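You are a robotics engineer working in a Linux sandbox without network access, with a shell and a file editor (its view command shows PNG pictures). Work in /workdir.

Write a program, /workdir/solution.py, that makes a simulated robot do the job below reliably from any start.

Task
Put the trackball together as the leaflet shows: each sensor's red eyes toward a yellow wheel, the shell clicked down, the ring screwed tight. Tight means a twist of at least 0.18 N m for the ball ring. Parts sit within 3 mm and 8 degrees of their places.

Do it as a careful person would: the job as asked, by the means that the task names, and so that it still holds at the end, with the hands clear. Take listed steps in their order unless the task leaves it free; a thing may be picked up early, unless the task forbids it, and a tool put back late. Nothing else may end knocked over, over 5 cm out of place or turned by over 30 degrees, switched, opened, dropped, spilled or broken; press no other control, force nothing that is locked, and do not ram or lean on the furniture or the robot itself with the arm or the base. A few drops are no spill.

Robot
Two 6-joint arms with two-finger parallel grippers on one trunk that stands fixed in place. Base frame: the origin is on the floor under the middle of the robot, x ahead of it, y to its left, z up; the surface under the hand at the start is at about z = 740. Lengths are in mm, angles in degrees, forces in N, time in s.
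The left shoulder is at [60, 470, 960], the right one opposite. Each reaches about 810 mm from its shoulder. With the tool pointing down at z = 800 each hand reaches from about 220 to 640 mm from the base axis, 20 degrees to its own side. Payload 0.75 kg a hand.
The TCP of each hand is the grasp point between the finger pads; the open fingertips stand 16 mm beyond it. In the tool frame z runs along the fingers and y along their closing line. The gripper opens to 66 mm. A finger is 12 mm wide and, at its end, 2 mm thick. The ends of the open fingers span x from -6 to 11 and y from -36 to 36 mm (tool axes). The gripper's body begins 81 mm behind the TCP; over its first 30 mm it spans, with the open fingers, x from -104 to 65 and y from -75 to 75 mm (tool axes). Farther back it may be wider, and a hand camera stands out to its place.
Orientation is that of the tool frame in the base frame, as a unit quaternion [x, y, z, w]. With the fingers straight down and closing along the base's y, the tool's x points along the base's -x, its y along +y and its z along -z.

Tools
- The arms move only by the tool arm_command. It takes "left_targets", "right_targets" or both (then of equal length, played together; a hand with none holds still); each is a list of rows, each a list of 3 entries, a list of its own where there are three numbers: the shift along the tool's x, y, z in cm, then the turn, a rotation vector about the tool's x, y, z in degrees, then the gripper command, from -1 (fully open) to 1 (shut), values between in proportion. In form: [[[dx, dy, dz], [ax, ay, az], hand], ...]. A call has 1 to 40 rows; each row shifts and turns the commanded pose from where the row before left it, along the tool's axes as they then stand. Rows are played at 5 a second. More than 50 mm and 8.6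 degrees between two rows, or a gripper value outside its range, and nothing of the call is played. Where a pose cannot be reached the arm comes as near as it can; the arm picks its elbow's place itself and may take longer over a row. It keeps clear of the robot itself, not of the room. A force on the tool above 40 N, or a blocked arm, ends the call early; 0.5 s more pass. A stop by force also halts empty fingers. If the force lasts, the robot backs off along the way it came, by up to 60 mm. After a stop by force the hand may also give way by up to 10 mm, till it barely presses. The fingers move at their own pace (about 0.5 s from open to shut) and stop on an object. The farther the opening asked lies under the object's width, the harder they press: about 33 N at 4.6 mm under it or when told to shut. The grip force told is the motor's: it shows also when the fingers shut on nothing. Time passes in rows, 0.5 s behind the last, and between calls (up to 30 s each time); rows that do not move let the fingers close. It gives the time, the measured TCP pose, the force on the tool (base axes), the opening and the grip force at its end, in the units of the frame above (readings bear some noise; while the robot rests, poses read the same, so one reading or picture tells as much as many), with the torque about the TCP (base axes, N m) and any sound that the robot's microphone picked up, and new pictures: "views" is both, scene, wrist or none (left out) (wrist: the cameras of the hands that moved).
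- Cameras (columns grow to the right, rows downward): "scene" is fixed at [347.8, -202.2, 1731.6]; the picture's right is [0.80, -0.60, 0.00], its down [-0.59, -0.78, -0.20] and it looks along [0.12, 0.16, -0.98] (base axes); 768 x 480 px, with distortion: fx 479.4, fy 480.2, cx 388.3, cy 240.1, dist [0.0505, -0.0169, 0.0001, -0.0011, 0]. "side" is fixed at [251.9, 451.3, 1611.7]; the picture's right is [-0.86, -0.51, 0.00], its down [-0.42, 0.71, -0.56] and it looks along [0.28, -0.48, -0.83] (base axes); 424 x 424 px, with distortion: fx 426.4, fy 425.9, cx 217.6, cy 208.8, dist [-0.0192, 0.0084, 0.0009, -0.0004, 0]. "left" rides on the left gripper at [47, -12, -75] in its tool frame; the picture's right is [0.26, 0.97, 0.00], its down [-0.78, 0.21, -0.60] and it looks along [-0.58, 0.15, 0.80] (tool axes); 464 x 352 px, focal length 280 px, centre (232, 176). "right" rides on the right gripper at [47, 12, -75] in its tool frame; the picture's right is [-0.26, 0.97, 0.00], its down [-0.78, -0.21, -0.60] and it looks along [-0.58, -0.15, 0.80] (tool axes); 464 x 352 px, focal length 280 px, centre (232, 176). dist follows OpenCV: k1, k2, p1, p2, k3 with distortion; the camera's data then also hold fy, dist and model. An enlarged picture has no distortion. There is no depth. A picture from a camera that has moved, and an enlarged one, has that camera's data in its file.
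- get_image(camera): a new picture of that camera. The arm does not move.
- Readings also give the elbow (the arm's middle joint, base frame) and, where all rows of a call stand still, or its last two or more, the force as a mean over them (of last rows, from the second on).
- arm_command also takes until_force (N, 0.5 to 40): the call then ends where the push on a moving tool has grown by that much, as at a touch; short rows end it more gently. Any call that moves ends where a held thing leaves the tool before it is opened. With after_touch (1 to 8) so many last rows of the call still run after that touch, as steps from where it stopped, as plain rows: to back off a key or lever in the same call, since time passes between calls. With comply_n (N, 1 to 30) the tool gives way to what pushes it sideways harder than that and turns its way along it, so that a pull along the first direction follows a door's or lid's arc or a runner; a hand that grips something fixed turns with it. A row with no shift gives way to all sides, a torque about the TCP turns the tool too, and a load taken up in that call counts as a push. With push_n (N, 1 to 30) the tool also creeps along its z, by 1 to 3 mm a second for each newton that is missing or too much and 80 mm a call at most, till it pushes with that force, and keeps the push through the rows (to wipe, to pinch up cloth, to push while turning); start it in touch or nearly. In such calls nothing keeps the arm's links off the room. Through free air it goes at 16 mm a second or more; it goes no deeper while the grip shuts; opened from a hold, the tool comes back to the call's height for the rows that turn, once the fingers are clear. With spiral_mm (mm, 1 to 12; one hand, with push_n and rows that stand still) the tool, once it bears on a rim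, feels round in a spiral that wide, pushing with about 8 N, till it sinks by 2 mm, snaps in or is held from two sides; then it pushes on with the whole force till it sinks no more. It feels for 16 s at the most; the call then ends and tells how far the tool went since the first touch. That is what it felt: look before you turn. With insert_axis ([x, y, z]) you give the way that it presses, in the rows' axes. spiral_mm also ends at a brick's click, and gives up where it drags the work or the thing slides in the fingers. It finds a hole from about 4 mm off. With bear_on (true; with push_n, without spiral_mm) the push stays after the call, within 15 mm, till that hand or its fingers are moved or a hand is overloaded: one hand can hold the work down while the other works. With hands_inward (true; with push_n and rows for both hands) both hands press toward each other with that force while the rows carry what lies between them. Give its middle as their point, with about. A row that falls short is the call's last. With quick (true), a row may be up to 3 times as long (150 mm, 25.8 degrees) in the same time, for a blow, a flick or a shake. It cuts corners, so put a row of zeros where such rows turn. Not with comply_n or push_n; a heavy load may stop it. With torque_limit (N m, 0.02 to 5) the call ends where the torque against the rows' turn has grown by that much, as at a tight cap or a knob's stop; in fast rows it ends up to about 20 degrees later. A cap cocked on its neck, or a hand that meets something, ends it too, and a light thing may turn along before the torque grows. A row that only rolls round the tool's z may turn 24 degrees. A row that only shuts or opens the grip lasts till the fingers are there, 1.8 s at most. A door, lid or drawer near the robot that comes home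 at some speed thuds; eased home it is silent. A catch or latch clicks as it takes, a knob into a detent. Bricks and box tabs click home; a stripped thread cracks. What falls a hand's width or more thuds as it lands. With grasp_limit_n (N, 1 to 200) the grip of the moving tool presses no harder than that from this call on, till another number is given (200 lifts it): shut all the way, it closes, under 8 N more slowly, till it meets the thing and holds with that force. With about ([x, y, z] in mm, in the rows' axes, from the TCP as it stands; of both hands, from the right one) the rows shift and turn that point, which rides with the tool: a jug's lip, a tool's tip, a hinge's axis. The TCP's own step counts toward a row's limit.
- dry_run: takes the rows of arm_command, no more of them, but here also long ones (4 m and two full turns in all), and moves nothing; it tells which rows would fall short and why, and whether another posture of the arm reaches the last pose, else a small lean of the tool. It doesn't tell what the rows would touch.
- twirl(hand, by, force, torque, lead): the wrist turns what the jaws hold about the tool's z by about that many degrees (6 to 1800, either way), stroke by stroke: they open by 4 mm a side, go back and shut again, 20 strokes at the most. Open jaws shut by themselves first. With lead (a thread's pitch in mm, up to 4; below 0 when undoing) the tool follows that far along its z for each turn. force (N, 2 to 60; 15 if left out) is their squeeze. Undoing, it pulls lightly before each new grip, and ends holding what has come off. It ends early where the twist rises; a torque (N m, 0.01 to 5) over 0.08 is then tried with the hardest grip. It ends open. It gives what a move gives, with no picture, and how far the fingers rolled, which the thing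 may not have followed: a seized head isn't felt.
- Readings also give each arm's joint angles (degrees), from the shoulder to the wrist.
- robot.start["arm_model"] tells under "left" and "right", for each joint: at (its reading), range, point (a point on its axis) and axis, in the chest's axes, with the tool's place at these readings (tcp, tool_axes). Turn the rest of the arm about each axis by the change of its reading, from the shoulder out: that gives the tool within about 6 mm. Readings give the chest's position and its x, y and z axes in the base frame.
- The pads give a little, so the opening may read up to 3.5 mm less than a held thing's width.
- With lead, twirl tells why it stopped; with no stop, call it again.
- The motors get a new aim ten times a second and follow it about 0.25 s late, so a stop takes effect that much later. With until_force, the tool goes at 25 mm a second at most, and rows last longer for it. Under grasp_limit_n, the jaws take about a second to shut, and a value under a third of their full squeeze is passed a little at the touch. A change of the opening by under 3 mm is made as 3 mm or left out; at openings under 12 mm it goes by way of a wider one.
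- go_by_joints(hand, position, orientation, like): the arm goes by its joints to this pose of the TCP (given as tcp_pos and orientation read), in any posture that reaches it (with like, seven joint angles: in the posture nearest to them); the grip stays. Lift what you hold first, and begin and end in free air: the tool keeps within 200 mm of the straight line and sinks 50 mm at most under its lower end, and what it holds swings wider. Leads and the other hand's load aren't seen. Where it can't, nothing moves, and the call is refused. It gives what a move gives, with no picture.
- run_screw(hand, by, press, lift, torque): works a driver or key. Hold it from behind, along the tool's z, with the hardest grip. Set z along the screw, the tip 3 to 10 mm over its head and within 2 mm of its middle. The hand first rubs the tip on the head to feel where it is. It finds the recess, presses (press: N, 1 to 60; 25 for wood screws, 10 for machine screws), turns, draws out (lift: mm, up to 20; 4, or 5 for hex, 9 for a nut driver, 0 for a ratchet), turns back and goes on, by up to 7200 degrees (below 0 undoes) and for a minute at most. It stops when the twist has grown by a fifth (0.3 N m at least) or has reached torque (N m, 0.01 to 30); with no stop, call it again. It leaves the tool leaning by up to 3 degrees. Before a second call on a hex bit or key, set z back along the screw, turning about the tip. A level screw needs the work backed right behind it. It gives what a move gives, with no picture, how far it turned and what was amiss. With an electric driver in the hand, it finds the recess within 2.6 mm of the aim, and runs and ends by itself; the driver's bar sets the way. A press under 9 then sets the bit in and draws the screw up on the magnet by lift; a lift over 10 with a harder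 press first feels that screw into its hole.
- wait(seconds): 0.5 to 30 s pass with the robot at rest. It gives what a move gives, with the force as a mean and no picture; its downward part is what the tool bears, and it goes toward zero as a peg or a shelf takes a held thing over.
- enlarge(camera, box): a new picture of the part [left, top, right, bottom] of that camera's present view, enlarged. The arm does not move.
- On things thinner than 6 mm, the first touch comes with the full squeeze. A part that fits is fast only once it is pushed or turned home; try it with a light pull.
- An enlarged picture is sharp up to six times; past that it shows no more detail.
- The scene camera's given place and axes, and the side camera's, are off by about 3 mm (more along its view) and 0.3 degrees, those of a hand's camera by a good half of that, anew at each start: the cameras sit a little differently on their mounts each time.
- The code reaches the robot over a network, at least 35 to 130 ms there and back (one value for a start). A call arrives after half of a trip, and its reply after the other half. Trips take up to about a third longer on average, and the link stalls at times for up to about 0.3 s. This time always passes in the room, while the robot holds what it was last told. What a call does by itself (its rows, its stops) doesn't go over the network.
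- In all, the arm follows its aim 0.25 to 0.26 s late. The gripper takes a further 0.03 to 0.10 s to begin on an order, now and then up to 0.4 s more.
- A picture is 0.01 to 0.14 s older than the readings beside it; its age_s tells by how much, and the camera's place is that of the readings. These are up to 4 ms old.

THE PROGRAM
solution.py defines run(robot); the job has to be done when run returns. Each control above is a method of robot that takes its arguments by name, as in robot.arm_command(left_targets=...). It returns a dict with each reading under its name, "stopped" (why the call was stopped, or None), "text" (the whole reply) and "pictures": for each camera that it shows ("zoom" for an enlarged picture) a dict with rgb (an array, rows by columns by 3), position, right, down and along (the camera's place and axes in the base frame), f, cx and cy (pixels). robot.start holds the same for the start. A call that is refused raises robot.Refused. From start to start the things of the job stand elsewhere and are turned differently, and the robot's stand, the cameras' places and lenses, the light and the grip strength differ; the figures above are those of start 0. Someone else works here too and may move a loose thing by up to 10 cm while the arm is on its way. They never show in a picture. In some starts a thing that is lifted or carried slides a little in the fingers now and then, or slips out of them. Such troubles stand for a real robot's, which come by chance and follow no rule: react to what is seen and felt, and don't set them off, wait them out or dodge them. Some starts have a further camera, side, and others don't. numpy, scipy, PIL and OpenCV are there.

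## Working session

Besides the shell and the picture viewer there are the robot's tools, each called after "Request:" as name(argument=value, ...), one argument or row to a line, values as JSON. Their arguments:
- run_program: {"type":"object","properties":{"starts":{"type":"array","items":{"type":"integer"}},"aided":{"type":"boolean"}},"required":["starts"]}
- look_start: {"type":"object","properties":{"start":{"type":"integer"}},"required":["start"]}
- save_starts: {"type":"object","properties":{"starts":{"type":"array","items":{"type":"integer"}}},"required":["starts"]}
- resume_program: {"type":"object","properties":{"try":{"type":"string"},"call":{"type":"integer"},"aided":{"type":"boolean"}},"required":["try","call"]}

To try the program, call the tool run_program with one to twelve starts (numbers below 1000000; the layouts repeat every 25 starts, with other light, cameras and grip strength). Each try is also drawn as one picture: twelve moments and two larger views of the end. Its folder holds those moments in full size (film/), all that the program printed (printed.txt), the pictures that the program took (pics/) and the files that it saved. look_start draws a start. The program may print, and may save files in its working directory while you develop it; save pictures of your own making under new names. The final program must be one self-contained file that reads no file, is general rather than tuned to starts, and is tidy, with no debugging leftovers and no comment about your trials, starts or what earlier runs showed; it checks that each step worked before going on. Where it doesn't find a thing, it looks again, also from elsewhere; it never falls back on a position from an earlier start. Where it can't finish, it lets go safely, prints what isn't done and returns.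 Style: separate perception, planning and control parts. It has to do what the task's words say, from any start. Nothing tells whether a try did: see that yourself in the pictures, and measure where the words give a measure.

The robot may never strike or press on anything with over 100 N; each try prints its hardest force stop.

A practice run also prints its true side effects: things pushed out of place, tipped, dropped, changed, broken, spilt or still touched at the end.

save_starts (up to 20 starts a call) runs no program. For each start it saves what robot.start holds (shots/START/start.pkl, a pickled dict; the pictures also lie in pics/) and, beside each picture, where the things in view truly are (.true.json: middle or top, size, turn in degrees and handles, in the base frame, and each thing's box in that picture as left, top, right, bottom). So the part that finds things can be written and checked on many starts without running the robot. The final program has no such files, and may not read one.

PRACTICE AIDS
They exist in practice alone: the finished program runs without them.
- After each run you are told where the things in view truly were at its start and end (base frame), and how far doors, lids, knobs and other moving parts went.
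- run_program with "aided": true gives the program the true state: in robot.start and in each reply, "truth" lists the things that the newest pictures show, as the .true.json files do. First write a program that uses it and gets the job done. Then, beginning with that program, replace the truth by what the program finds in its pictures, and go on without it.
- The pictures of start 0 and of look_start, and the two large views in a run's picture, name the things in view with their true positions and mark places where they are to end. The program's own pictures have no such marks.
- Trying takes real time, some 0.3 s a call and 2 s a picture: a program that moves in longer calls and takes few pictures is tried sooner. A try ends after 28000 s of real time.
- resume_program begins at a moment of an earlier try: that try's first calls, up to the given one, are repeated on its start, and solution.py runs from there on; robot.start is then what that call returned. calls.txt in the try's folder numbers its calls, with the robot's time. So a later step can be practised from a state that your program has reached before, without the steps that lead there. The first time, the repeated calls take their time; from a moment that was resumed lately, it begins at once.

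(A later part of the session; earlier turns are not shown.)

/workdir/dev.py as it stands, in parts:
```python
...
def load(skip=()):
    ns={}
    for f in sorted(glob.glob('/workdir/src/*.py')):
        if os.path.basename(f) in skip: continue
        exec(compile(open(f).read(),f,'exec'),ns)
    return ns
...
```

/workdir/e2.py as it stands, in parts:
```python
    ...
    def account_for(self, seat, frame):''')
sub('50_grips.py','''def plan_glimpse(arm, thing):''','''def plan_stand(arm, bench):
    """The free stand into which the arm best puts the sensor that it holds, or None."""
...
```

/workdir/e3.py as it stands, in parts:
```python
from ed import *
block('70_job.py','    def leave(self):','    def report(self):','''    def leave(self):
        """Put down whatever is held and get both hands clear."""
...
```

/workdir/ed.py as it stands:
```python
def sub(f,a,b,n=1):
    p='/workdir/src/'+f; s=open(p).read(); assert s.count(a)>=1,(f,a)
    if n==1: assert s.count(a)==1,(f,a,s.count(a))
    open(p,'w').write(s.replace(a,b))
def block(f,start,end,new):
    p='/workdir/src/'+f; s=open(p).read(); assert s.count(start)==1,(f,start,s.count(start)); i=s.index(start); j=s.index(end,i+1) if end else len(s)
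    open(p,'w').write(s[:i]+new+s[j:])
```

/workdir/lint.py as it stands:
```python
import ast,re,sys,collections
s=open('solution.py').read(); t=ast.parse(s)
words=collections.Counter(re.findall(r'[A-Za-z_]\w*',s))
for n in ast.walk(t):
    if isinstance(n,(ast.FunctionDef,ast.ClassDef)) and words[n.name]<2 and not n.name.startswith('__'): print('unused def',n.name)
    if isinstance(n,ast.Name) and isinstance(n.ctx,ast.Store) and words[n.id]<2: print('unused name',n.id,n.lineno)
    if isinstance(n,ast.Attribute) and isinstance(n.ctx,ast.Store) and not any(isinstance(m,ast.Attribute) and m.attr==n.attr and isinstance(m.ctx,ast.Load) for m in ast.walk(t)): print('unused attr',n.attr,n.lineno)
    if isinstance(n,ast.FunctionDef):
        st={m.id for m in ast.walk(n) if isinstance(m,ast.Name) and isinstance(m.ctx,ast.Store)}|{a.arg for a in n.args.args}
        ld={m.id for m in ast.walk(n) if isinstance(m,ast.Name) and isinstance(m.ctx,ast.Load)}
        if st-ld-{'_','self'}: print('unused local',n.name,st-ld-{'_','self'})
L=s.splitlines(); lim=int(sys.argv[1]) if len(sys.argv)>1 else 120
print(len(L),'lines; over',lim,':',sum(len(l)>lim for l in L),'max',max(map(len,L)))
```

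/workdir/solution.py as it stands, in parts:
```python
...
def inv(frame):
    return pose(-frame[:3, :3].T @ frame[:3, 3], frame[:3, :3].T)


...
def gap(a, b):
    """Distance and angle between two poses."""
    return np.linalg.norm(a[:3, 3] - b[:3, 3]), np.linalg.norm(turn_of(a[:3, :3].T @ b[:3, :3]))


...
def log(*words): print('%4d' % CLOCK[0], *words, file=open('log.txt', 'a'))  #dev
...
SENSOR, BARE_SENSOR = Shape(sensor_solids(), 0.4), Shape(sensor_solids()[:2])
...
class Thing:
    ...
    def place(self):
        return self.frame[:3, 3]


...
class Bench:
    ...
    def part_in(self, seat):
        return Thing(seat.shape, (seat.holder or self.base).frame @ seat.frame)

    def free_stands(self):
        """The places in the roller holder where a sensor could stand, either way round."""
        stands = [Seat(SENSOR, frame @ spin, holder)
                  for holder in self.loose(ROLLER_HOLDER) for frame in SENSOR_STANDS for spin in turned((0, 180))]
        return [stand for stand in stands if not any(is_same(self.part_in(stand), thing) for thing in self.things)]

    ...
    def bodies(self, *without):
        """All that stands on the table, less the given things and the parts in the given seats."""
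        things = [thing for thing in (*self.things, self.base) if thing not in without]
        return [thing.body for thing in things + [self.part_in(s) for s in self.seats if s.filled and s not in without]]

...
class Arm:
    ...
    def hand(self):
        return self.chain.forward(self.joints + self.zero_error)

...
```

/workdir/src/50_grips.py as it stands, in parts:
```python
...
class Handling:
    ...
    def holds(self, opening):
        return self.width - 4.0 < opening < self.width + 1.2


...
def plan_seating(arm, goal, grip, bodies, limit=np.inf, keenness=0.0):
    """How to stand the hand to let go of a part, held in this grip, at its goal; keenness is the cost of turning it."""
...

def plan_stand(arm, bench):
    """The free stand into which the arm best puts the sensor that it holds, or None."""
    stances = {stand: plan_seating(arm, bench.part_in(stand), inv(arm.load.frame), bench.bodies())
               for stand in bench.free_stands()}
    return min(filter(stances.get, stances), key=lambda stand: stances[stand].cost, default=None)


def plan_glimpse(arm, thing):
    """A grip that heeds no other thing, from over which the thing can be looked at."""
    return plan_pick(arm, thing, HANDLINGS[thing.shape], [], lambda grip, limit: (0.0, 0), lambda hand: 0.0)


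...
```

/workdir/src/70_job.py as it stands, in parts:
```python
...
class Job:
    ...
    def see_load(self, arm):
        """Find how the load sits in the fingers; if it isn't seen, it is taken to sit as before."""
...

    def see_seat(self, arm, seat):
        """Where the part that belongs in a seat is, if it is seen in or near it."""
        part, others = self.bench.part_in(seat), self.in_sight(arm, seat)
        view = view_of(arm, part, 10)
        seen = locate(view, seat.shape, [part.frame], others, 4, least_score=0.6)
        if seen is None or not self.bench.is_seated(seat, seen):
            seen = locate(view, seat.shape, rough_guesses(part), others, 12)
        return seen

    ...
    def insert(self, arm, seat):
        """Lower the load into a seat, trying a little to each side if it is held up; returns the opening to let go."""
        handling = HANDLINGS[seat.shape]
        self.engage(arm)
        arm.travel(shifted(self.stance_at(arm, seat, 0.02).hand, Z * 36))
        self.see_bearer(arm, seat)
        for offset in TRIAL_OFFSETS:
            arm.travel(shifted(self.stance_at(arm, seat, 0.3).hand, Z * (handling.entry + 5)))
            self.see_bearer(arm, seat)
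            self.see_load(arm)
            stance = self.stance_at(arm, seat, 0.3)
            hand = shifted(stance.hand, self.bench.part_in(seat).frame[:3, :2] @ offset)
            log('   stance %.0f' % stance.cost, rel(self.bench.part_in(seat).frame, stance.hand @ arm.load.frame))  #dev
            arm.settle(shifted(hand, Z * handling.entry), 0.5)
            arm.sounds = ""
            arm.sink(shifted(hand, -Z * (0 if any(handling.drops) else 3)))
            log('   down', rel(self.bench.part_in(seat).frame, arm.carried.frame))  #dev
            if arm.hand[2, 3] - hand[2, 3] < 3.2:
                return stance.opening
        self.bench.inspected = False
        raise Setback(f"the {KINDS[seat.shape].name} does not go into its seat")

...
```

```bash
cd /workdir && for s in 5 7 22 20 19 4; do echo == $s; grep -E "TEST|stand |stance|  down|sensor r4|pick sensor" runs/049_start$s/log.txt | cut -c1-130 | head -22 | awk -v s=$s 's<19||s==22||NR<11'; done
```

```text
== 5
  89 pick sensor left [503.1 149.6 762.7 | -2.9 0.3 yaw -83.7] cost 6 w 24.0 36 prog 1 tilt 3
 126 TEST lean (3, -4)
 139 stand [500.7 148.9 761.1 | 0.0 -0.0 yaw -83.7]
 153    stance 2 (0.00 0.00 0.00 | -0.0 0.0 -0.0)
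 169    down (-0.19 0.17 0.50 | -0.0 -0.1 -0.0)
 194 pick sensor left [502.7 146.6 762.6 | 1.1 0.8 yaw -83.4] cost 5 w 24.0 36 prog 1 tilt 1
 221    stance 13 (-0.84 -0.63 -0.05 | 3.0 -4.0 0.0)
 232    down (-0.03 -0.43 0.37 | 2.6 -4.0 -0.2)
 237   see#22 sensor r4 s0.86 l0.98 /7 n335 (0.37 -0.28 0.12 | 0.6 0.8 0.4)
 249 pick sensor left [576.9 153.7 763.6 | -1.7 1.1 yaw -82.7] cost 46 w 24.0 36 prog 1 tilt 9
 291 TEST lean (3, 4)
 300 stand [501.5 148.4 761.7 | -0.0 -0.0 yaw -83.5]
 314    stance 2 (0.00 0.00 0.00 | -0.0 -0.0 -0.0)
 336    down (0.58 0.62 1.23 | 0.4 -0.3 0.1)
 362 pick sensor left [502.0 148.3 762.9 | -2.7 0.5 yaw -83.9] cost 1 w 24.0 36 prog 1 tilt 3
 401    stance 3 (0.84 -0.63 -0.05 | 3.0 4.0 0.0)
 414    down (0.23 -0.29 0.54 | 2.9 4.6 -0.1)
 419   see#40 sensor r4 s0.84 l0.95 /7 n347 (0.87 -0.17 -0.71 | -0.4 4.0 0.1)
== 7
 246 pick sensor left [480.8 117.5 762.9 | -2.3 0.2 yaw -90.5] cost 15 w 24.0 36 prog 1 tilt 2
 280 TEST lean (0, 4)
 290 stand [480.0 116.2 762.1 | -0.0 0.0 yaw -90.3]
 305    stance 0 (0.00 0.00 0.00 | -0.0 -0.0 -0.0)
 332    down (0.12 1.21 5.15 | 0.1 -0.2 0.2)
 334    stance 0 (0.00 0.00 0.00 | 0.0 0.0 0.0)
 344    down (-0.07 0.23 0.08 | 0.2 -0.0 0.0)
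 371 pick sensor left [480.7 114.9 762.3 | 0.7 0.7 yaw -90.4] cost 5 w 24.0 36 prog 1 tilt 1
 399    stance 11 (0.84 -0.00 -0.03 | -0.0 4.0 -0.0)
 409    down (1.16 -0.16 -0.76 | 0.2 3.7 -0.1)
 416   see#30 sensor r4 s0.93 l0.96 /7 n325 (0.60 0.03 -0.12 | 0.4 3.1 0.2)
 430 pick sensor left [556.0 114.4 769.4 | -6.5 0.3 yaw -90.1] cost 46 w 24.0 36 prog 1 tilt 10
 472 TEST lean (-3, -8)
 485 stand [480.3 115.9 762.1 | -0.0 -0.0 yaw -90.3]
 500    stance 3 (0.00 0.00 0.00 | -0.0 0.0 0.0)
 517    down (1.64 0.87 4.19 | 0.2 -0.5 0.0)
 518    stance 8 (0.00 0.00 0.00 | 0.0 -0.0 0.0)
 538    down (1.45 0.84 7.26 | 0.2 -0.5 -0.0)
 539    stance 6 (0.00 0.00 0.00 | 0.0 0.0 -0.0)
 551    down (1.62 2.40 7.85 | 0.4 -0.4 0.2)
 553    stance 5 (0.00 0.00 0.00 | -0.0 0.0 0.0)
 564    down (0.58 0.72 0.17 | 0.1 -0.6 0.1)
== 22
 171 pick sensor left [421.3 165.7 761.3 | -1.6 0.8 yaw -89.4] cost 32 w 24.0 36 prog 1 tilt 2
 210 TEST lean (0, 4)
 219 stand [418.6 165.1 761.8 | -0.0 0.0 yaw 90.2]
 234    stance 1 (0.00 0.00 0.00 | 0.0 0.0 -0.0)
 248    down (-0.57 -0.38 -0.04 | -0.3 0.2 0.1)
 273 pick sensor left [494.1 163.5 762.9 | -2.1 0.9 yaw -89.4] cost 32 w 24.0 36 prog 1 tilt 2
 316    stance 13 (0.84 0.00 -0.03 | -0.0 4.0 0.0)
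 334    down (-0.04 -0.36 -0.70 | -0.1 4.3 0.0)
 340   see#26 sensor r4 s0.72 l0.94 /7 n334 (0.34 -0.39 -1.24 | -0.7 3.1 0.2)
 353 pick sensor left [419.3 167.1 761.1 | -0.3 0.4 yaw 90.0] cost 0 w 24.0 36 prog 1 tilt 1
 385 TEST lean (0, 8)
 397 stand [493.4 164.9 761.9 | 0.0 -0.0 yaw -89.5]
 412    stance 0 (0.00 0.00 0.00 | -0.0 -0.0 -0.0)
 423    down (0.18 0.30 1.95 | 0.1 -0.3 -0.1)
 449 pick sensor left [494.6 162.9 763.2 | -1.1 1.0 yaw -89.4] cost 1 w 24.0 36 prog 1 tilt 1
 478    stance 3 (1.67 0.00 -0.12 | 0.0 8.0 -0.0)
 499    down (1.36 0.81 -0.83 | 0.3 8.0 0.2)
 505   see#44 sensor r4 s0.81 l0.95 /7 n296 (0.10 0.15 0.54 | 0.1 0.5 0.1)
== 20
  73 pick sensor left [501.1 173.7 761.7 | -3.1 0.5 yaw -93.5] cost 6 w 24.0 36 prog 1 tilt 3
  97 TEST lean (-3, 4)
 105 stand [502.4 172.4 761.7 | -0.0 0.0 yaw 87.0]
 121    stance 0 (0.00 0.00 0.00 | -0.0 -0.0 -0.0)
 139    down (-0.82 -0.09 -0.55 | -0.2 0.2 -0.0)
 164 pick sensor left [502.3 174.1 762.1 | 0.5 -0.5 yaw 86.7] cost 5 w 24.0 36 prog 1 tilt 1
 201    stance 11 (0.84 0.63 -0.05 | -3.0 4.0 0.0)
 224    down (1.13 1.09 -0.17 | -3.0 4.0 0.2)
 229   see#21 sensor r4 s0.90 l0.96 /7 n302 (0.52 0.08 0.40 | 0.3 3.1 0.1)
 247 pick sensor left [577.3 169.0 767.9 | -6.3 -0.8 yaw -92.9] cost 52 w 24.0 36 prog 1 tilt 11
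== 19
  97 pick sensor left [505.8 109.9 762.1 | -0.8 0.8 yaw -80.0] cost 16 w 24.0 36 prog 1 tilt 1
 142 TEST lean (3, -4)
 151 stand [506.5 110.8 761.1 | 0.0 0.0 yaw 100.3]
 165    stance 1 (0.00 0.00 0.00 | -0.0 -0.0 0.0)
 178    down (-0.46 -0.30 0.40 | -0.4 0.4 0.2)
 203 pick sensor left [507.3 110.0 761.5 | -3.1 -1.0 yaw 100.6] cost 6 w 24.0 36 prog 1 tilt 3
 234    stance 22 (-0.84 -0.63 -0.05 | 3.0 -4.0 -0.0)
 254    down (-0.92 -0.57 -0.16 | 2.8 -3.8 0.0)
 259   see#23 sensor r4 s0.68 l0.94 /7 n278 (0.75 0.02 0.10 | -0.3 2.6 0.0)
 275 pick sensor left [580.0 122.5 770.8 | -0.5 -1.2 yaw -79.8] cost 36 w 24.0 36 prog 1 tilt 24
== 4
  88 pick sensor left [475.2 113.6 763.0 | -2.7 0.2 yaw -89.9] cost 6 w 24.0 36 prog 1 tilt 3
 112 TEST lean (0, 8)
 121 stand [473.7 114.7 760.9 | 0.0 0.0 yaw 90.0]
 136    stance 1 (0.00 0.00 0.00 | -0.0 -0.0 -0.0)
 150    down (-0.39 -0.21 0.79 | -0.1 0.2 0.0)
 175 pick sensor left [475.2 114.6 762.4 | 0.7 -0.8 yaw 90.3] cost 5 w 24.0 36 prog 1 tilt 1
 211    stance 10 (1.67 0.00 -0.12 | 0.0 8.0 0.0)
 220    down (1.76 0.35 0.96 | 0.1 8.2 0.1)
 225   see#22 sensor r4 s0.90 l0.96 /7 n318 (0.26 -0.32 0.23 | 0.3 1.1 0.1)
 241 pick sensor left [551.3 112.7 770.0 | -7.1 0.8 yaw -89.5] cost 43 w 24.0 36 prog 1 tilt 9
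 285 TEST lean (0, -8)
 298 stand [548.2 114.7 760.9 | 0.0 -0.0 yaw -89.9]
 509   see#47 sensor r4 s0.33 l0.00 /7 n113 (-0.05 -3.34 2.11 | 1.2 3.4 0.6)
 606   see#70 sensor r4 s0.33 l0.00 /7 n132 (0.05 -3.60 2.45 | 1.2 2.7 0.7)
 679   see#90 sensor r4 s0.34 l0.00 /7 n142 (0.68 -3.47 0.21 | -1.2 3.2 -0.0)
 731   see#108 sensor r4 s0.35 l0.00 /7 n113 (0.61 -3.21 -0.24 | -0.3 3.5 0.0)
 783   see#126 sensor r4 s0.37 l0.00 /7 n124 (2.00 -3.27 1.89 | -0.2 -7.5 -0.1)
 833   see#144 sensor r4 s0.36 l0.00 /7 n167 (1.12 -3.28 2.03 | -0.8 -1.7 0.1)
 898   see#156 sensor r4 s0.31 l0.00 /7 n102 (0.63 -3.44 0.26 | 1.8 3.4 1.0)
 971   see#176 sensor r4 s0.39 l0.00 /7 n147 (1.35 -3.81 -2.00 | 0.6 4.0 0.4)
1013   see#183 sensor r4 s0.38 l0.00 /7 n151 (0.89 -3.40 -0.48 | -1.5 3.9 -0.5)
1065   see#201 sensor r4 s0.34 l0.00 /7 n137 (1.22 -3.12 4.06 | -0.7 -7.8 -0.2)
```

```bash
cd /workdir && cat src/30_edges.py
```

```text
# ----------------------------------------------------------------------------- perception: fitting shapes to edges

DARK_LEVEL = 12.0  # added to colours before their logarithm is taken
EDGE_LEVEL = 0.02  # the weakest change of log colour per pixel that counts as an edge
RIVAL_EDGES, RIVAL_SHARE = 4, 0.15  # how many edges a point may choose from, and how weak they may be
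PRIOR_WEIGHT = 0.03
REACHES = (18, 11, 6, 3)  # pixels within which edges are sought, round by round
WIDTHS = (5, 4, 3, 2.5, 2, 1.5, 1.5)  # pixels within which edges pull, step by step
SCATTER = np.r_[np.zeros((1, 6)), np.random.default_rng(0).normal(size=(127, 6))]


class View:
    """A picture with its pinhole camera; frame is the camera's pose in the axes that things are fitted in."""

    def __init__(self, picture, frame=None):
        self.picture, self.rgb = picture, picture["rgb"]
        self.f, self.centre = picture["f"], np.array([picture["cx"], picture["cy"]]) - 0.5
        self.size = np.array(self.rgb.shape[1::-1])
        self.frame = camera_pose(picture) if frame is None else frame
        self.log = cv2.GaussianBlur(np.log(self.rgb.astype(np.float32) + DARK_LEVEL), (0, 0), 0.8)

    def project(self, points):
        local = apply(inv(self.frame), points)
        return self.centre + self.f * local[..., :2] / np.maximum(local[..., 2:], 1.0)

    def rays(self, pixels):
        plane = (np.asarray(pixels, float) - self.centre) / self.f
        return unit(np.concatenate([plane, np.ones_like(plane[..., :1])], -1)) @ self.frame[:3, :3].T

    def inside(self, pixels, margin=0):
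        return ((pixels >= margin) & (pixels <= self.size - 1 - margin)).all(-1)

    def scale(self, point):
        """Pixels per millimetre at a point."""
        return self.f / max(apply(inv(self.frame), point)[2], 1.0)


def camera_pose(picture):
    axes = np.array([picture["right"], picture["down"], picture["along"]], float).T
    return pose(picture["position"], Rotation.from_matrix(axes).as_matrix())


def sample(image, pixels):
    pixels = pixels.astype(np.float32)
    return cv2.remap(image, pixels[..., 0], pixels[..., 1], cv2.INTER_LINEAR, borderMode=cv2.BORDER_REPLICATE)


def first_hits(view, pixels, things):
    """Distance, thing, colour (nan: nothing) and normal that is seen at each pixel."""
    rays = view.rays(pixels)
    depth, owner = np.full(len(rays), np.inf), np.full(len(rays), -1)
    colour, normal = np.full((len(rays), 3), np.nan), np.zeros((len(rays), 3))
    for k, (shape, frame) in enumerate(things):
        d, which, n = shape.cast(apply(inv(frame), view.frame[:3, 3]), rays @ frame[:3, :3])
        nearer = d < depth
        depth[nearer], owner[nearer] = d[nearer], k
        colour[nearer], normal[nearer] = shape.colours[which[nearer]], n[nearer] @ frame[:3, :3].T
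    return depth, owner, colour, normal


class Outline:
    """The edge points of a shape that a view should show, and the change of colour across each."""

    def __init__(self, view, shape, frame, others=(), most=900, margin=3.0):
        self.view = view
        to_eye = apply(inv(frame), view.frame[:3, 3]) - shape.points
        facing = np.einsum("nkj,nj->nk", shape.sides, unit(to_eye)) > 0
        keep = np.where(shape.smooth, facing.sum(1) == 1, facing.any(1))
        keep &= view.inside(view.project(apply(frame, shape.points)), 3)
        index = np.flatnonzero(keep)
        index = index[np.linspace(0, len(index) - 1, min(len(index), 3 * most)).astype(int)]
        self.index, self.points, self.tangents = index, shape.points[index], shape.tangents[index]
        self.step, self.weight = np.zeros((len(index), 3)), np.ones(len(index))
        if not len(index):
            return
        pixels, normals = self.locate(frame)
        distance = np.linalg.norm(to_eye[index], axis=1)
        own = [(shape, frame)]
        eye = apply(inv(frame), view.frame[:3, 3])
        keep = shape.cast(eye, -unit(to_eye[index]))[0] > distance - 0.4
        for side in (-margin, 0, margin) if others else ():
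            keep &= first_hits(view, pixels + side * normals, others)[0] > distance - 0.4
        (d0, _, c0, n0), (d1, _, c1, n1) = (first_hits(view, pixels + s * normals, own) for s in (-1.2, 1.2))
        step = np.log(c1 + DARK_LEVEL) - np.log(c0 + DARK_LEVEL)
        same = np.abs(step).max(1) < 0.01
        keep &= ~(same & ((n0 * n1).sum(1) > 0.85)) & (np.isfinite(d0) | np.isfinite(d1))
        step = np.nan_to_num(step)
        known = np.linalg.norm(step, axis=1) > 0.6
        self.step = np.where(known[:, None], unit(step), 0.0)
        self.weight = np.where(same, 0.5, 1.0)
        keep = np.flatnonzero(keep)
        self.select(keep[np.linspace(0, len(keep) - 1, min(len(keep), most)).astype(int)])

    def select(self, keep):
        for name in ("index", "points", "tangents", "step", "weight"):
            setattr(self, name, getattr(self, name)[keep])

    def locate(self, frame):
        pixels = self.view.project(apply(frame, self.points))
        along = unit(self.view.project(apply(frame, self.points + 0.1 * self.tangents)) - pixels)
        return pixels, along[:, ::-1] * [-1, 1]

    def responses(self, frame, reach):
        """Edge strength along each point's normal, from -reach to reach pixels."""
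        pixels, normals = self.locate(frame)
        offsets = np.arange(-reach - 1, reach + 2)
        line = pixels[:, None] + normals[:, None] * offsets[None, :, None]
        along = normals[:, None, ::-1] * [-1, 1]
        profile = sum(sample(self.view.log, line + s * along) for s in (-1.0, 0.0, 1.0)) / 3
        slope = (profile[:, 2:] - profile[:, :-2]) / 2
        signed = np.einsum("nkc,nc->nk", slope, self.step)
        return np.where(self.step.any(1)[:, None], signed, np.linalg.norm(slope, axis=2))

    def crossings(self, frame, reach):
        """How far along each point's normal the strongest few edges cross it, and how much each of them counts."""
        strength = self.responses(frame, reach + 1)
        left, mid, right = strength[:, :-2], strength[:, 1:-1], strength[:, 2:]
        peaks = np.where((mid > left) & (mid >= right) & (mid > EDGE_LEVEL), mid, 0)
        fine = 0.5 * (left - right) / np.minimum(left - 2 * mid + right, -1e-6)
        best = np.argsort(-peaks, axis=1)[:, :RIVAL_EDGES]
        peaks, fine = np.take_along_axis(peaks, best, 1), np.take_along_axis(fine, best, 1)
        offsets = np.where(peaks > RIVAL_SHARE * peaks[:, :1], best - reach + np.clip(fine, -0.5, 0.5), 1e3)
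        return offsets, self.weight[:, None] * np.minimum(peaks / 0.12, 1)

    def jacobian(self, frame):
        """Pixels along the normals per shift (mm) and turn (degrees) about the shape's origin."""
        normals, lever = self.locate(frame)[1], self.points @ frame[:3, :3].T
        local = apply(inv(self.view.frame), lever + frame[:3, 3])
        pull = np.c_[normals, -(normals * local[:, :2]).sum(1) / local[:, 2]] * self.view.f / local[:, 2:]
        pull = pull @ self.view.frame[:3, :3].T
        return np.c_[pull, np.radians(np.cross(lever, pull))]


Fit = collections.namedtuple("Fit", "score count frame")


def best_step(jacobian, offsets, weights, away, slack, reach):
    """The small change of pose that lays most points on their edges, sought from many starts at once.

    Returns it with the pixels by which each point then misses its nearest edge.
    """
    prior = PRIOR_WEIGHT * weights[:, 0].sum() / np.square(slack)
    spread = np.linalg.inv(np.diag(2 / np.square(slack)) + jacobian.T @ jacobian / len(jacobian) * (4 / reach) ** 2)
    steps = SCATTER[:1 if reach <= 3 else None] @ np.linalg.cholesky(spread).T
    squares, points = np.einsum("ni,nj->nij", jacobian, jacobian).reshape(-1, 36), np.arange(len(jacobian))
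    for width in WIDTHS:
        misses = (steps @ jacobian.T)[:, :, None] - offsets
        nearest = np.abs(misses).argmin(2)
        misses, counts = np.take_along_axis(misses, nearest[..., None], 2)[..., 0], weights[points, nearest]
        closeness = np.maximum(1 - (misses / width) ** 2, 0)
        merits = (counts * closeness ** 3).sum(1) - (away + steps) ** 2 @ prior
        pulls, stiffness = counts * closeness ** 2, prior * width ** 2 / 3
        normal = (pulls @ squares).reshape(-1, 6, 6) + np.diag(stiffness)
        slope = (pulls * misses) @ jacobian + stiffness * (away + steps)
        steps = steps - np.linalg.solve(normal, slope[..., None])[..., 0]
        steps = steps[np.argsort(-merits)[:max(1, len(steps) // 2)]]
    return steps[0], np.abs((jacobian @ steps[0])[:, None] - offsets).min(1)


def fit_shapes(seen, frame, others, reaches, slack, most=450):
    """Pull (view, shape) pairs onto their edges; slack is how far each freedom may be from the given pose.

    Returns the share of the expected edges that were found, their number, and the pose.
    """
    guess = frame
    for reach in reaches:
        outlines = [Outline(view, shape, frame, others, most) for view, shape in seen]
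        outlines = [outline for outline in outlines if len(outline.points) > 5]
        if not outlines:
            return Fit(0.0, 0, frame)
        measures = [(outline.jacobian(frame), *outline.crossings(frame, reach)) for outline in outlines]
        jacobian, offsets, weights = map(np.concatenate, zip(*measures))
        away = np.r_[frame[:3, 3] - guess[:3, 3], turn_of(frame[:3, :3] @ guess[:3, :3].T)]
        step, misses = best_step(jacobian, offsets, weights + 1e-3, away, slack, reach)
        frame = pose(frame[:3, 3] + step[:3], turn(step[3:]) @ frame[:3, :3])
    found = misses < 1.0
    return Fit(np.average(found, weights=np.concatenate([o.weight for o in outlines])), int(found.sum()), frame)


def edge_votes(outline, frame, radius, stride):
    """How well the outline meets edges when it is slid over the picture by up to radius pixels."""
    small = cv2.resize(cv2.GaussianBlur(outline.view.log, (0, 0), 0.6 * stride), None, fx=1 / stride, fy=1 / stride,
                       interpolation=cv2.INTER_AREA)
    reach = int(radius / stride)
    pad = reach + 2
    gy, gx = (np.pad(g, ((pad, pad), (pad, pad), (0, 0))) for g in np.gradient(small, axis=(0, 1)))
    votes = np.zeros((2 * reach + 1, 2 * reach + 1), np.float32)
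    pixels, normals = outline.locate(frame)
    seen = outline.view.inside(pixels)
    for pixel, (nx, ny), step, weight in zip(pixels[seen], normals[seen], outline.step[seen], outline.weight[seen]):
        u, v = np.round((pixel + 0.5) / stride - 0.5).astype(int) + 2
        window = np.s_[v:v + 2 * reach + 1, u:u + 2 * reach + 1]
        mix = (step if step.any() else np.full(3, 0.58)).astype(np.float32)
        ax, ay = gx[window] @ mix, gy[window] @ mix
        across = ax * nx + ay * ny
        across = across if step.any() else np.abs(across)
        votes += weight * np.maximum(across - np.abs(ay * nx - ax * ny), 0) / (np.hypot(ax, ay) + 0.06)
    return votes / max(outline.weight.sum(), 1.0), reach


def matches(view, shape, guesses, others, radius, slack, swing=False):
    """Fits of a shape to the likeliest places in a view, up to radius mm from the guessed poses; the best is first.

    With swing a guess is turned about the camera, as when the camera's direction is in doubt; else it is shifted.
    """
    eye, peaks = view.frame[:3, 3], []
    for guess in guesses:
        outline = Outline(view, shape, guess, others, most=220)
        if len(outline.index) < 8:
            continue
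        middle = apply(guess, outline.points.mean(0))
        reach = radius * view.scale(middle)
        stride = int(np.clip(np.ceil(reach / 30), 2, 4))
        votes, half = edge_votes(outline, guess, reach, stride)
        for v, u in np.argwhere((votes == ndimage.maximum_filter(votes, 5)) & (votes > 0.7 * votes.max())):
            ray = view.rays(view.project(middle) + (np.array([u, v]) - half) * stride)
            swung = swivel(eye, turn_of(turn_between(middle - eye, ray)))
            peaks.append((votes[v, u], swung @ guess if swing else shifted(guess, apply(swung, middle) - middle)))
    peaks.sort(key=lambda peak: -peak[0])
    fits = [fit_shapes([(view, shape)], start, others, REACHES, slack)
            for votes, start in peaks[:3 + len(guesses) // 3] if votes > 0.7 * peaks[0][0]]
    return sorted(fits, key=lambda fit: -fit.score) or [Fit(0.0, 0, guesses[0])]


def board_matches(view, guesses, others, radius, stride=3):
    """Fits of the sensor, begun where its board covers the most green that no other thing accounts for.

    The board is seen at a flat angle, so each guess nearly keeps its lean, and the best is refitted from several leans.
    """
    eye, peaks = view.frame[:3, 3], []
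    pixels = np.stack(np.meshgrid(*(np.arange(0, size, stride) for size in view.size)), -1).reshape(-1, 2)
    rays, log = view.rays(pixels), view.log[::stride, ::stride]
    depth, _, colours, _ = first_hits(view, pixels, others)
    green = 2 * ramp(log[..., 1] - np.maximum(log[..., 0], log[..., 2]), 0.02, 0.16) - 1
    green = np.minimum(green, np.where((colours == GREEN).all(1), 0.1, 1).reshape(green.shape)).astype(np.float32)
    dark = (2 * ramp(log.mean(-1) - np.median(log), -0.2, -0.6) - 1).astype(np.float32)
    for guess in guesses:
        reach = int(radius * view.scale(guess[:3, 3]) / stride)
        distance, solid, _ = BARE_SENSOR.cast(apply(inv(guess), eye), rays @ guess[:3, :3])
        solid = np.where(distance < depth, solid, -1).reshape(green.shape)
        votes = sum(share * cv2.matchTemplate(np.pad(cue, reach), (solid == k).astype(np.float32), cv2.TM_CCORR)
                    for k, share, cue in ((0, 1.0, green), (1, 0.3, dark)))
        v, u = np.unravel_index(votes.argmax(), votes.shape)
        ray = view.rays(view.project(guess[:3, 3]) + (np.array([u, v]) - reach) * stride)
        peaks.append((votes.max(), pose(eye + ray * np.linalg.norm(guess[:3, 3] - eye), guess[:3, :3])))
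    peaks.sort(key=lambda peak: -peak[0])
    slack = (0.6 * radius,) * 3 + (2.5, 2.5, 3 + 0.4 * radius)
    fits = [fit_shapes([(view, SENSOR)], start, others, REACHES[1:], slack) for _, start in peaks[:3]]
    best = max(fits, key=lambda fit: fit.count).frame
    starts = [shifted(best @ swivel(12 * Z, Y * lean), depth * unit(best[:3, 3] - eye))
              for lean in (-4, 0, 4) for depth in (-2, 2)]
    return fits + [fit_shapes([(view, SENSOR)], start, others, (4, 3), (3,) * 6) for start in starts]


def ramp(values, zero, one):
    return np.clip((values - zero) / (one - zero), 0, 1)


def tint(colours):
    log = np.log(np.asarray(colours, float) + DARK_LEVEL)
    return log - log.mean(-1, keepdims=True)


def likeness(view, shape, frame, others=()):
    """The least share, over the shape's colours, of its surface in view that has about the right tint."""
    corners = np.clip(view.project(apply(frame, shape.corners)), 0, view.size - 1)
    pixels = spots(*np.linspace(corners.min(0), corners.max(0), 45).T)
    _, owner, colours, _ = first_hits(view, pixels, [(shape, frame), *others])
    if (owner == 0).sum() < 30:
        return 0.0
    misses, vividness = tint(sample(view.rgb, pixels[None])[0]) - tint(colours), np.linalg.norm(tint(colours), axis=1)
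    cast = np.clip(np.median(misses[vividness < 0.1], 0), -0.2, 0.2) if (vividness < 0.1).sum() > 30 else 0.0
    right = np.linalg.norm(misses - cast, axis=1) < 0.17 + 0.5 * vividness
    groups = [(colours == colour).all(1) & (owner == 0) for colour in np.unique(colours[owner == 0], axis=0)]
    return min(right[group].mean() for group in groups if group.sum() > 0.05 * (owner == 0).sum())
```

```bash
cd /workdir && cat > e4.py <<'E'
from ed import *
block('50_grips.py','def plan_stand(arm, bench):','def plan_glimpse(arm, thing):','''def plan_stand(arm, bench):
    """The free stand, as near to the robot as may be, into which the arm best puts the sensor that it holds."""
    options = []
    for stand in bench.free_stands():
        goal = bench.part_in(stand)
        stance = plan_seating(arm, goal, inv(arm.load.frame), bench.bodies())
        options += [(stance.cost + goal.place[0], stand)] if stance else []
    return min(options, key=cost_of)[1] if options else None


''')
sub('70_job.py','''            if arm.hand[2, 3] - hand[2, 3] < 3.2:
                return stance.opening
''','''            if arm.hand[2, 3] - hand[2, 3] < 3.2 and not (seat.shape is SENSOR and self.gave_way(arm)):
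                return stance.opening
''')
sub('70_job.py','''    def see_seat(self, arm, seat):''','''    def gave_way(self, arm):
        """Whether the load has slid or swivelled in the fingers since it was last seen."""
        before = arm.load.frame
        self.see_load(arm)
        distance, twist = gap(before, arm.load.frame)
        log('   gave way', distance, twist)  #dev
        return distance > 4.5 or twist > 15

    def see_seat(self, arm, seat):''')
E
python e4.py && python build.py && python lint.py && cp solution.py solution_050.py
```

```text
2289 lines dev
unused local onward {'limit'}
2289 lines; over 120 : 6 max 224
```

Request:
run_program(
  starts=[155,157,145,169,170,179,133,137,138,139,140,141],
)

```text
start 155: the program ran to its end; ended at 862 s after 522 calls; force stops 0; side effects: none; picture: runs/050_start155/film.png
truly, at the start (base frame, mm): trackball base middle [486.0, 16.0, 752.0], turned 9.0 degrees; encoder roller middle [434.0, 276.0, 752.0], turned -159.0 degrees; sensor board middle [574.0, 159.0, 762.0], turned -84.0 degrees; encoder roller middle [383.0, 174.0, 748.0], turned -38.0 degrees; sensor board middle [500.0, 152.0, 762.0], turned -84.0 degrees; idler roller middle [524.0, 234.0, 756.0], turned 18.0 degrees; tracker ball middle [574.0, -210.0, 769.0], turned 10.0 degrees; trackball shell middle [435.0, -166.0, 766.0], turned 91.0 degrees; ball ring middle [459.0, -274.0, 755.0], turned -155.0 degrees; shell holder middle [531.0, -196.0, 754.0], turned -83.0 degrees; roller holder middle [537.0, 208.0, 754.0], turned -84.0 degrees
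truly, at the end (base frame, mm): trackball base middle [305.0, 23.0, 752.0], turned 8.0 degrees; encoder roller middle [328.0, 26.0, 760.0], turned 98.0 degrees; sensor board middle [331.0, -4.0, 760.0], turned 98.0 degrees; encoder roller middle [288.0, 56.0, 760.0], turned 8.0 degrees; sensor board middle [258.0, 51.0, 760.0], turned 8.0 degrees; idler roller middle [291.0, 17.0, 760.0], turned -37.0 degrees; tracker ball middle [304.0, 35.0, 771.0], turned -55.0 degrees; trackball shell middle [305.0, 23.0, 764.0], turned 8.0 degrees; ball ring middle [304.0, 35.0, 780.0], turned 27.0 degrees
The trackball is assembled.

start 157: the program ran to its end; ended at 870 s after 530 calls; force stops 0; side effects: none; picture: runs/050_start157/film.png
truly, at the start (base frame, mm): trackball base middle [551.0, -22.0, 752.0], turned -98.0 degrees; encoder roller middle [582.0, 232.0, 758.0], turned 88.0 degrees; sensor board middle [552.0, 118.0, 762.0], turned -90.0 degrees; encoder roller middle [518.0, 208.0, 763.0], turned -90.0 degrees; sensor board middle [478.0, 118.0, 762.0], turned -90.0 degrees; idler roller middle [440.0, 75.0, 751.0], turned 65.0 degrees; tracker ball middle [567.0, -313.0, 773.0], turned -77.0 degrees; trackball shell middle [478.0, -202.0, 766.0], turned 152.0 degrees; ball ring middle [445.0, -354.0, 753.0], turned -5.0 degrees; shell holder middle [516.0, -251.0, 754.0], turned -77.0 degrees; roller holder middle [520.0, 170.0, 754.0], turned -90.0 degrees
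truly, at the end (base frame, mm): trackball base middle [283.0, 31.0, 752.0], turned -83.0 degrees; encoder roller middle [285.0, 9.0, 760.0], turned 7.0 degrees; sensor board middle [255.0, 6.0, 760.0], turned 7.0 degrees; encoder roller middle [316.0, 48.0, 760.0], turned -83.0 degrees; sensor board middle [312.0, 78.0, 760.0], turned -83.0 degrees; idler roller middle [277.0, 47.0, 760.0], turned 52.0 degrees; tracker ball middle [295.0, 33.0, 771.0], turned -72.0 degrees; trackball shell middle [282.0, 31.0, 764.0], turned -84.0 degrees; ball ring middle [295.0, 33.0, 780.0], turned -175.0 degrees
Setback: the base is not where it was.
Setback: the right arm was stopped in row 5 (right hand): the held thing left the tool; the commanded pose is now the measured one.
The trackball is assembled.

start 145: the program ran to its end; ended at 782 s after 488 calls; force stops 0; side effects: none; picture: runs/050_start145/film.png
truly, at the start (base frame, mm): trackball base middle [439.0, 24.0, 752.0], turned -171.0 degrees; encoder roller middle [469.0, 117.0, 748.0], turned -2.0 degrees; sensor board middle [577.0, 166.0, 762.0], turned -93.0 degrees; encoder roller middle [552.0, 396.0, 748.0], turned -52.0 degrees; sensor board middle [503.0, 170.0, 762.0], turned -93.0 degrees; idler roller middle [520.0, 234.0, 756.0], turned -75.0 degrees; tracker ball middle [544.0, -282.0, 773.0], turned -102.0 degrees; trackball shell middle [497.0, -147.0, 766.0], turned -15.0 degrees; ball ring middle [454.0, -308.0, 753.0], turned 167.0 degrees; shell holder middle [524.0, -204.0, 754.0], turned -102.0 degrees; roller holder middle [547.0, 220.0, 754.0], turned -93.0 degrees
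truly, at the end (base frame, mm): trackball base middle [296.0, 43.0, 752.0], turned -168.0 degrees; encoder roller middle [274.0, 38.0, 760.0], turned -78.0 degrees; sensor board middle [268.0, 68.0, 760.0], turned -78.0 degrees; encoder roller middle [316.0, 11.0, 760.0], turned -168.0 degrees; sensor board middle [345.0, 18.0, 760.0], turned -168.0 degrees; idler roller middle [311.0, 49.0, 760.0], turned -33.0 degrees; tracker ball middle [298.0, 30.0, 771.0], turned -91.0 degrees; trackball shell middle [296.0, 43.0, 764.0], turned -168.0 degrees; ball ring middle [298.0, 30.0, 780.0], turned 13.0 degrees
Setback: the ring is not on the neck.
The trackball is assembled.

start 169: the program ran to its end; ended at 923 s after 543 calls; force stops 0; side effects: none; picture: runs/050_start169/film.png
truly, at the start (base frame, mm): trackball base middle [569.0, -24.0, 752.0], turned 103.0 degrees; encoder roller middle [453.0, 281.0, 748.0], turned -5.0 degrees; sensor board middle [573.0, 120.0, 762.0], turned -80.0 degrees; encoder roller middle [505.0, 143.0, 758.0], turned -161.0 degrees; sensor board middle [500.0, 107.0, 762.0], turned -80.0 degrees; idler roller middle [534.0, 56.0, 746.0], turned -27.0 degrees; tracker ball middle [566.0, -293.0, 769.0], turned 5.0 degrees; trackball shell middle [494.0, -179.0, 766.0], turned 76.0 degrees; ball ring middle [465.0, -348.0, 755.0], turned -138.0 degrees; shell holder middle [520.0, -250.0, 754.0], turned -90.0 degrees; roller holder middle [532.0, 166.0, 754.0], turned -80.0 degrees
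truly, at the end (base frame, mm): trackball base middle [301.0, 47.0, 752.0], turned 101.0 degrees; encoder roller middle [297.0, 69.0, 760.0], turned -169.0 degrees; sensor board middle [327.0, 75.0, 760.0], turned -169.0 degrees; encoder roller middle [269.0, 28.0, 760.0], turned 101.0 degrees; sensor board middle [276.0, -2.0, 760.0], turned 101.0 degrees; idler roller middle [307.0, 33.0, 760.0], turned 56.0 degrees; tracker ball middle [289.0, 45.0, 771.0], turned 16.0 degrees; trackball shell middle [301.0, 47.0, 764.0], turned 101.0 degrees; ball ring middle [289.0, 45.0, 780.0], turned 53.0 degrees
Setback: the right arm was stopped in row 5 (right hand): the held thing left the tool; the commanded pose is now the measured one.
The trackball is assembled.

start 170: the program ran to its end; ended at 877 s after 526 calls; force stops 0; side effects: none; picture: runs/050_start170/film.png
truly, at the start (base frame, mm): trackball base middle [439.0, 23.0, 752.0], turned -171.0 degrees; encoder roller middle [469.0, 116.0, 748.0], turned -2.0 degrees; sensor board middle [577.0, 166.0, 762.0], turned -93.0 degrees; encoder roller middle [552.0, 396.0, 748.0], turned -52.0 degrees; sensor board middle [503.0, 170.0, 762.0], turned -93.0 degrees; idler roller middle [520.0, 234.0, 756.0], turned -75.0 degrees; tracker ball middle [544.0, -283.0, 773.0], turned -102.0 degrees; trackball shell middle [497.0, -147.0, 766.0], turned -15.0 degrees; ball ring middle [454.0, -308.0, 753.0], turned 167.0 degrees; roller holder middle [548.0, 220.0, 754.0], turned -93.0 degrees; shell holder middle [524.0, -205.0, 754.0], turned -102.0 degrees
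truly, at the end (base frame, mm): trackball base middle [293.0, 56.0, 752.0], turned -169.0 degrees; encoder roller middle [313.0, 24.0, 760.0], turned -169.0 degrees; sensor board middle [266.0, 82.0, 760.0], turned -79.0 degrees; encoder roller middle [271.0, 52.0, 760.0], turned -79.0 degrees; sensor board middle [342.0, 31.0, 760.0], turned -169.0 degrees; idler roller middle [308.0, 62.0, 760.0], turned 146.0 degrees; tracker ball middle [296.0, 44.0, 771.0], turned -120.0 degrees; trackball shell middle [293.0, 56.0, 764.0], turned -168.0 degrees; ball ring middle [296.0, 44.0, 780.0], turned -43.0 degrees
Setback: the right arm was stopped in row 33 (right hand): the held thing left the tool; the commanded pose is now the measured one.
Setback: the ring is not where it was.
The trackball is assembled.

start 179: the program ran to its end; ended at 828 s after 510 calls; force stops 0; side effects: none; picture: runs/050_start179/film.png
truly, at the start (base frame, mm): trackball base middle [496.0, -31.0, 752.0], turned -99.0 degrees; encoder roller middle [550.0, 197.0, 758.0], turned 80.0 degrees; sensor board middle [552.0, 118.0, 762.0], turned -90.0 degrees; encoder roller middle [425.0, 209.0, 752.0], turned 134.0 degrees; sensor board middle [478.0, 118.0, 762.0], turned -90.0 degrees; idler roller middle [466.0, 170.0, 756.0], turned -27.0 degrees; tracker ball middle [478.0, -303.0, 769.0], turned 11.0 degrees; trackball shell middle [512.0, -209.0, 766.0], turned -83.0 degrees; ball ring middle [497.0, -370.0, 754.0], turned -161.0 degrees; shell holder middle [524.0, -253.0, 754.0], turned -83.0 degrees; roller holder middle [520.0, 170.0, 754.0], turned -90.0 degrees
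truly, at the end (base frame, mm): trackball base middle [280.0, 33.0, 752.0], turned -102.0 degrees; encoder roller middle [317.0, 38.0, 760.0], turned -102.0 degrees; sensor board middle [246.0, 17.0, 760.0], turned -12.0 degrees; encoder roller middle [275.0, 11.0, 760.0], turned -12.0 degrees; sensor board middle [323.0, 68.0, 760.0], turned -102.0 degrees; idler roller middle [280.0, 49.0, 760.0], turned 33.0 degrees; tracker ball middle [292.0, 30.0, 771.0], turned -2.0 degrees; trackball shell middle [280.0, 33.0, 764.0], turned -101.0 degrees; ball ring middle [292.0, 30.0, 780.0], turned 16.0 degrees
Setback: the ring is not where it was.
The trackball is assembled.

start 133: the program ran to its end; ended at 892 s after 547 calls; force stops 0; side effects: none; picture: runs/050_start133/film.png
truly, at the start (base frame, mm): trackball base middle [495.0, -27.0, 752.0], turned 87.0 degrees; encoder roller middle [535.0, 211.0, 763.0], turned -81.0 degrees; sensor board middle [536.0, 120.0, 762.0], turned -81.0 degrees; encoder roller middle [489.0, 204.0, 763.0], turned -81.0 degrees; sensor board middle [463.0, 109.0, 762.0], turned -81.0 degrees; idler roller middle [516.0, 71.0, 749.0], turned -118.0 degrees; tracker ball middle [582.0, -317.0, 773.0], turned -124.0 degrees; trackball shell middle [444.0, -191.0, 765.0], turned 47.0 degrees; ball ring middle [435.0, -367.0, 751.0], turned -40.0 degrees; shell holder middle [520.0, -250.0, 754.0], turned -90.0 degrees; roller holder middle [497.0, 167.0, 754.0], turned -81.0 degrees; trackball leaflet middle [808.0, -76.0, 873.0], turned -88.0 degrees
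truly, at the end (base frame, mm): trackball base middle [300.0, 33.0, 752.0], turned 82.0 degrees; encoder roller middle [264.0, 25.0, 760.0], turned 82.0 degrees; sensor board middle [334.0, 50.0, 760.0], turned 172.0 degrees; encoder roller middle [304.0, 55.0, 760.0], turned 172.0 degrees; sensor board middle [260.0, -5.0, 760.0], turned 82.0 degrees; idler roller middle [302.0, 16.0, 760.0], turned -143.0 degrees; tracker ball middle [288.0, 34.0, 771.0], turned -130.0 degrees; trackball shell middle [300.0, 33.0, 764.0], turned 82.0 degrees; ball ring middle [288.0, 34.0, 780.0], turned 153.0 degrees; roller holder middle [496.0, 168.0, 754.0], turned -81.0 degrees
Setback: the grip on the idler roller failed.
Setback: the right arm was stopped in row 9 (right hand): the held thing left the tool; the commanded pose is now the measured one.
The trackball is assembled.

start 137: the program ran to its end; ended at 733 s after 455 calls; force stops 0; side effects: none; picture: runs/050_start137/film.png
truly, at the start (base frame, mm): trackball base middle [549.0, 41.0, 752.0], turned 14.0 degrees; encoder roller middle [541.0, 384.0, 748.0], turned -62.0 degrees; sensor board middle [552.0, 168.0, 762.0], turned -90.0 degrees; encoder roller middle [404.0, 250.0, 748.0], turned -51.0 degrees; sensor board middle [478.0, 168.0, 762.0], turned -90.0 degrees; idler roller middle [421.0, 189.0, 749.0], turned 163.0 degrees; tracker ball middle [572.0, -304.0, 769.0], turned 119.0 degrees; trackball shell middle [499.0, -140.0, 766.0], turned 175.0 degrees; ball ring middle [430.0, -313.0, 751.0], turned -108.0 degrees; roller holder middle [520.0, 220.0, 754.0], turned -90.0 degrees; shell holder middle [520.0, -200.0, 754.0], turned -90.0 degrees
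truly, at the end (base frame, mm): trackball base middle [300.0, 12.0, 752.0], turned 18.0 degrees; encoder roller middle [277.0, 42.0, 760.0], turned 18.0 degrees; sensor board middle [330.0, -10.0, 760.0], turned 108.0 degrees; encoder roller middle [321.0, 18.0, 760.0], turned 108.0 degrees; sensor board middle [248.0, 32.0, 760.0], turned 18.0 degrees; idler roller middle [286.0, 4.0, 760.0], turned 153.0 degrees; tracker ball middle [296.0, 24.0, 771.0], turned 104.0 degrees; trackball shell middle [300.0, 12.0, 764.0], turned 17.0 degrees; ball ring middle [296.0, 24.0, 780.0], turned 60.0 degrees
The trackball is assembled.

start 138: the program ran to its end; ended at 854 s after 511 calls; force stops 0; side effects: none; picture: runs/050_start138/film.png
truly, at the start (base frame, mm): trackball base middle [579.0, -27.0, 752.0], turned -25.0 degrees; encoder roller middle [586.0, 163.0, 758.0], turned -78.0 degrees; sensor board middle [552.0, 118.0, 762.0], turned -90.0 degrees; encoder roller middle [518.0, 208.0, 763.0], turned -90.0 degrees; sensor board middle [478.0, 118.0, 762.0], turned -90.0 degrees; idler roller middle [406.0, 183.0, 746.0], turned 77.0 degrees; tracker ball middle [567.0, -332.0, 773.0], turned -102.0 degrees; trackball shell middle [550.0, -208.0, 766.0], turned -102.0 degrees; ball ring middle [440.0, -323.0, 752.0], turned -89.0 degrees; shell holder middle [547.0, -254.0, 754.0], turned -102.0 degrees; roller holder middle [520.0, 170.0, 754.0], turned -90.0 degrees
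truly, at the end (base frame, mm): trackball base middle [293.0, 18.0, 752.0], turned -30.0 degrees; encoder roller middle [312.0, 6.0, 760.0], turned 60.0 degrees; sensor board middle [297.0, -20.0, 760.0], turned 60.0 degrees; encoder roller middle [300.0, 55.0, 760.0], turned -30.0 degrees; sensor board middle [273.0, 69.0, 760.0], turned -30.0 degrees; idler roller middle [278.0, 23.0, 760.0], turned -75.0 degrees; tracker ball middle [299.0, 29.0, 771.0], turned -104.0 degrees; trackball shell middle [293.0, 18.0, 764.0], turned -30.0 degrees; ball ring middle [299.0, 29.0, 780.0], turned 78.0 degrees
Setback: the right arm was stopped in row 5 (right hand): the held thing left the tool; the commanded pose is now the measured one.
The trackball is assembled.

start 139: the program ran to its end; ended at 721 s after 444 calls; force stops 0; side effects: none; picture: runs/050_start139/film.png
truly, at the start (base frame, mm): trackball base middle [517.0, 21.0, 752.0], turned -95.0 degrees; encoder roller middle [565.0, 258.0, 763.0], turned -90.0 degrees; sensor board middle [552.0, 168.0, 762.0], turned -90.0 degrees; encoder roller middle [518.0, 258.0, 763.0], turned -90.0 degrees; sensor board middle [478.0, 168.0, 762.0], turned -90.0 degrees; idler roller middle [439.0, 164.0, 756.0], turned -75.0 degrees; tracker ball middle [552.0, -238.0, 769.0], turned 64.0 degrees; trackball shell middle [463.0, -169.0, 766.0], turned 107.0 degrees; ball ring middle [439.0, -291.0, 752.0], turned 127.0 degrees; shell holder middle [527.0, -200.0, 754.0], turned -89.0 degrees; roller holder middle [520.0, 220.0, 754.0], turned -90.0 degrees
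truly, at the end (base frame, mm): trackball base middle [300.0, 13.0, 752.0], turned -94.0 degrees; encoder roller middle [336.0, 23.0, 760.0], turned -94.0 degrees; sensor board middle [338.0, 54.0, 760.0], turned -94.0 degrees; encoder roller middle [299.0, -9.0, 760.0], turned -4.0 degrees; sensor board middle [268.0, -7.0, 760.0], turned -4.0 degrees; idler roller middle [298.0, 29.0, 760.0], turned -139.0 degrees; tracker ball middle [313.0, 12.0, 771.0], turned 54.0 degrees; trackball shell middle [300.0, 13.0, 764.0], turned -94.0 degrees; ball ring middle [313.0, 12.0, 780.0], turned -52.0 degrees
The trackball is assembled.

start 140: the program ran to its end; ended at 737 s after 462 calls; force stops 0; side effects: none; picture: runs/050_start140/film.png
truly, at the start (base frame, mm): trackball base middle [473.0, 28.0, 752.0], turned 142.0 degrees; encoder roller middle [561.0, 362.0, 748.0], turned -25.0 degrees; sensor board middle [576.0, 165.0, 762.0], turned -91.0 degrees; encoder roller middle [412.0, 233.0, 748.0], turned 67.0 degrees; sensor board middle [502.0, 166.0, 762.0], turned -91.0 degrees; idler roller middle [514.0, 253.0, 756.0], turned -37.0 degrees; tracker ball middle [606.0, -318.0, 769.0], turned -55.0 degrees; trackball shell middle [485.0, -164.0, 766.0], turned -14.0 degrees; ball ring middle [483.0, -296.0, 754.0], turned -13.0 degrees; shell holder middle [564.0, -207.0, 754.0], turned -91.0 degrees; roller holder middle [545.0, 218.0, 754.0], turned -91.0 degrees
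truly, at the end (base frame, mm): trackball base middle [303.0, 33.0, 752.0], turned 144.0 degrees; encoder roller middle [285.0, 46.0, 760.0], turned -126.0 degrees; sensor board middle [304.0, 70.0, 760.0], turned -126.0 degrees; encoder roller middle [294.0, -3.0, 760.0], turned 144.0 degrees; sensor board middle [318.0, -21.0, 760.0], turned 144.0 degrees; idler roller middle [318.0, 26.0, 760.0], turned -81.0 degrees; tracker ball middle [296.0, 23.0, 771.0], turned -58.0 degrees; trackball shell middle [303.0, 33.0, 764.0], turned 144.0 degrees; ball ring middle [296.0, 23.0, 780.0], turned 176.0 degrees
Setback: the sensor is not seen in its seat.
The trackball is assembled.

start 141: the program ran to its end; ended at 682 s after 442 calls; force stops 0; side effects: none; picture: runs/050_start141/film.png
truly, at the start (base frame, mm): trackball base middle [540.0, 40.0, 752.0], turned -104.0 degrees; encoder roller middle [522.0, 202.0, 758.0], turned -4.0 degrees; sensor board middle [540.0, 166.0, 762.0], turned -91.0 degrees; encoder roller middle [499.0, 363.0, 748.0], turned -25.0 degrees; sensor board middle [466.0, 167.0, 762.0], turned -91.0 degrees; idler roller middle [431.0, 282.0, 756.0], turned -57.0 degrees; tracker ball middle [556.0, -278.0, 773.0], turned -97.0 degrees; trackball shell middle [470.0, -129.0, 764.0], turned -55.0 degrees; ball ring middle [443.0, -288.0, 753.0], turned -48.0 degrees; roller holder middle [509.0, 219.0, 754.0], turned -91.0 degrees; shell holder middle [529.0, -202.0, 754.0], turned -97.0 degrees
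truly, at the end (base frame, mm): trackball base middle [283.0, 37.0, 752.0], turned -105.0 degrees; encoder roller middle [320.0, 41.0, 760.0], turned -105.0 degrees; sensor board middle [248.0, 24.0, 760.0], turned -15.0 degrees; encoder roller middle [276.0, 16.0, 760.0], turned -15.0 degrees; sensor board middle [328.0, 70.0, 760.0], turned -105.0 degrees; idler roller middle [284.0, 54.0, 760.0], turned 30.0 degrees; tracker ball middle [295.0, 34.0, 771.0], turned -112.0 degrees; trackball shell middle [283.0, 37.0, 764.0], turned -105.0 degrees; ball ring middle [295.0, 34.0, 780.0], turned 120.0 degrees
The trackball is assembled.
```

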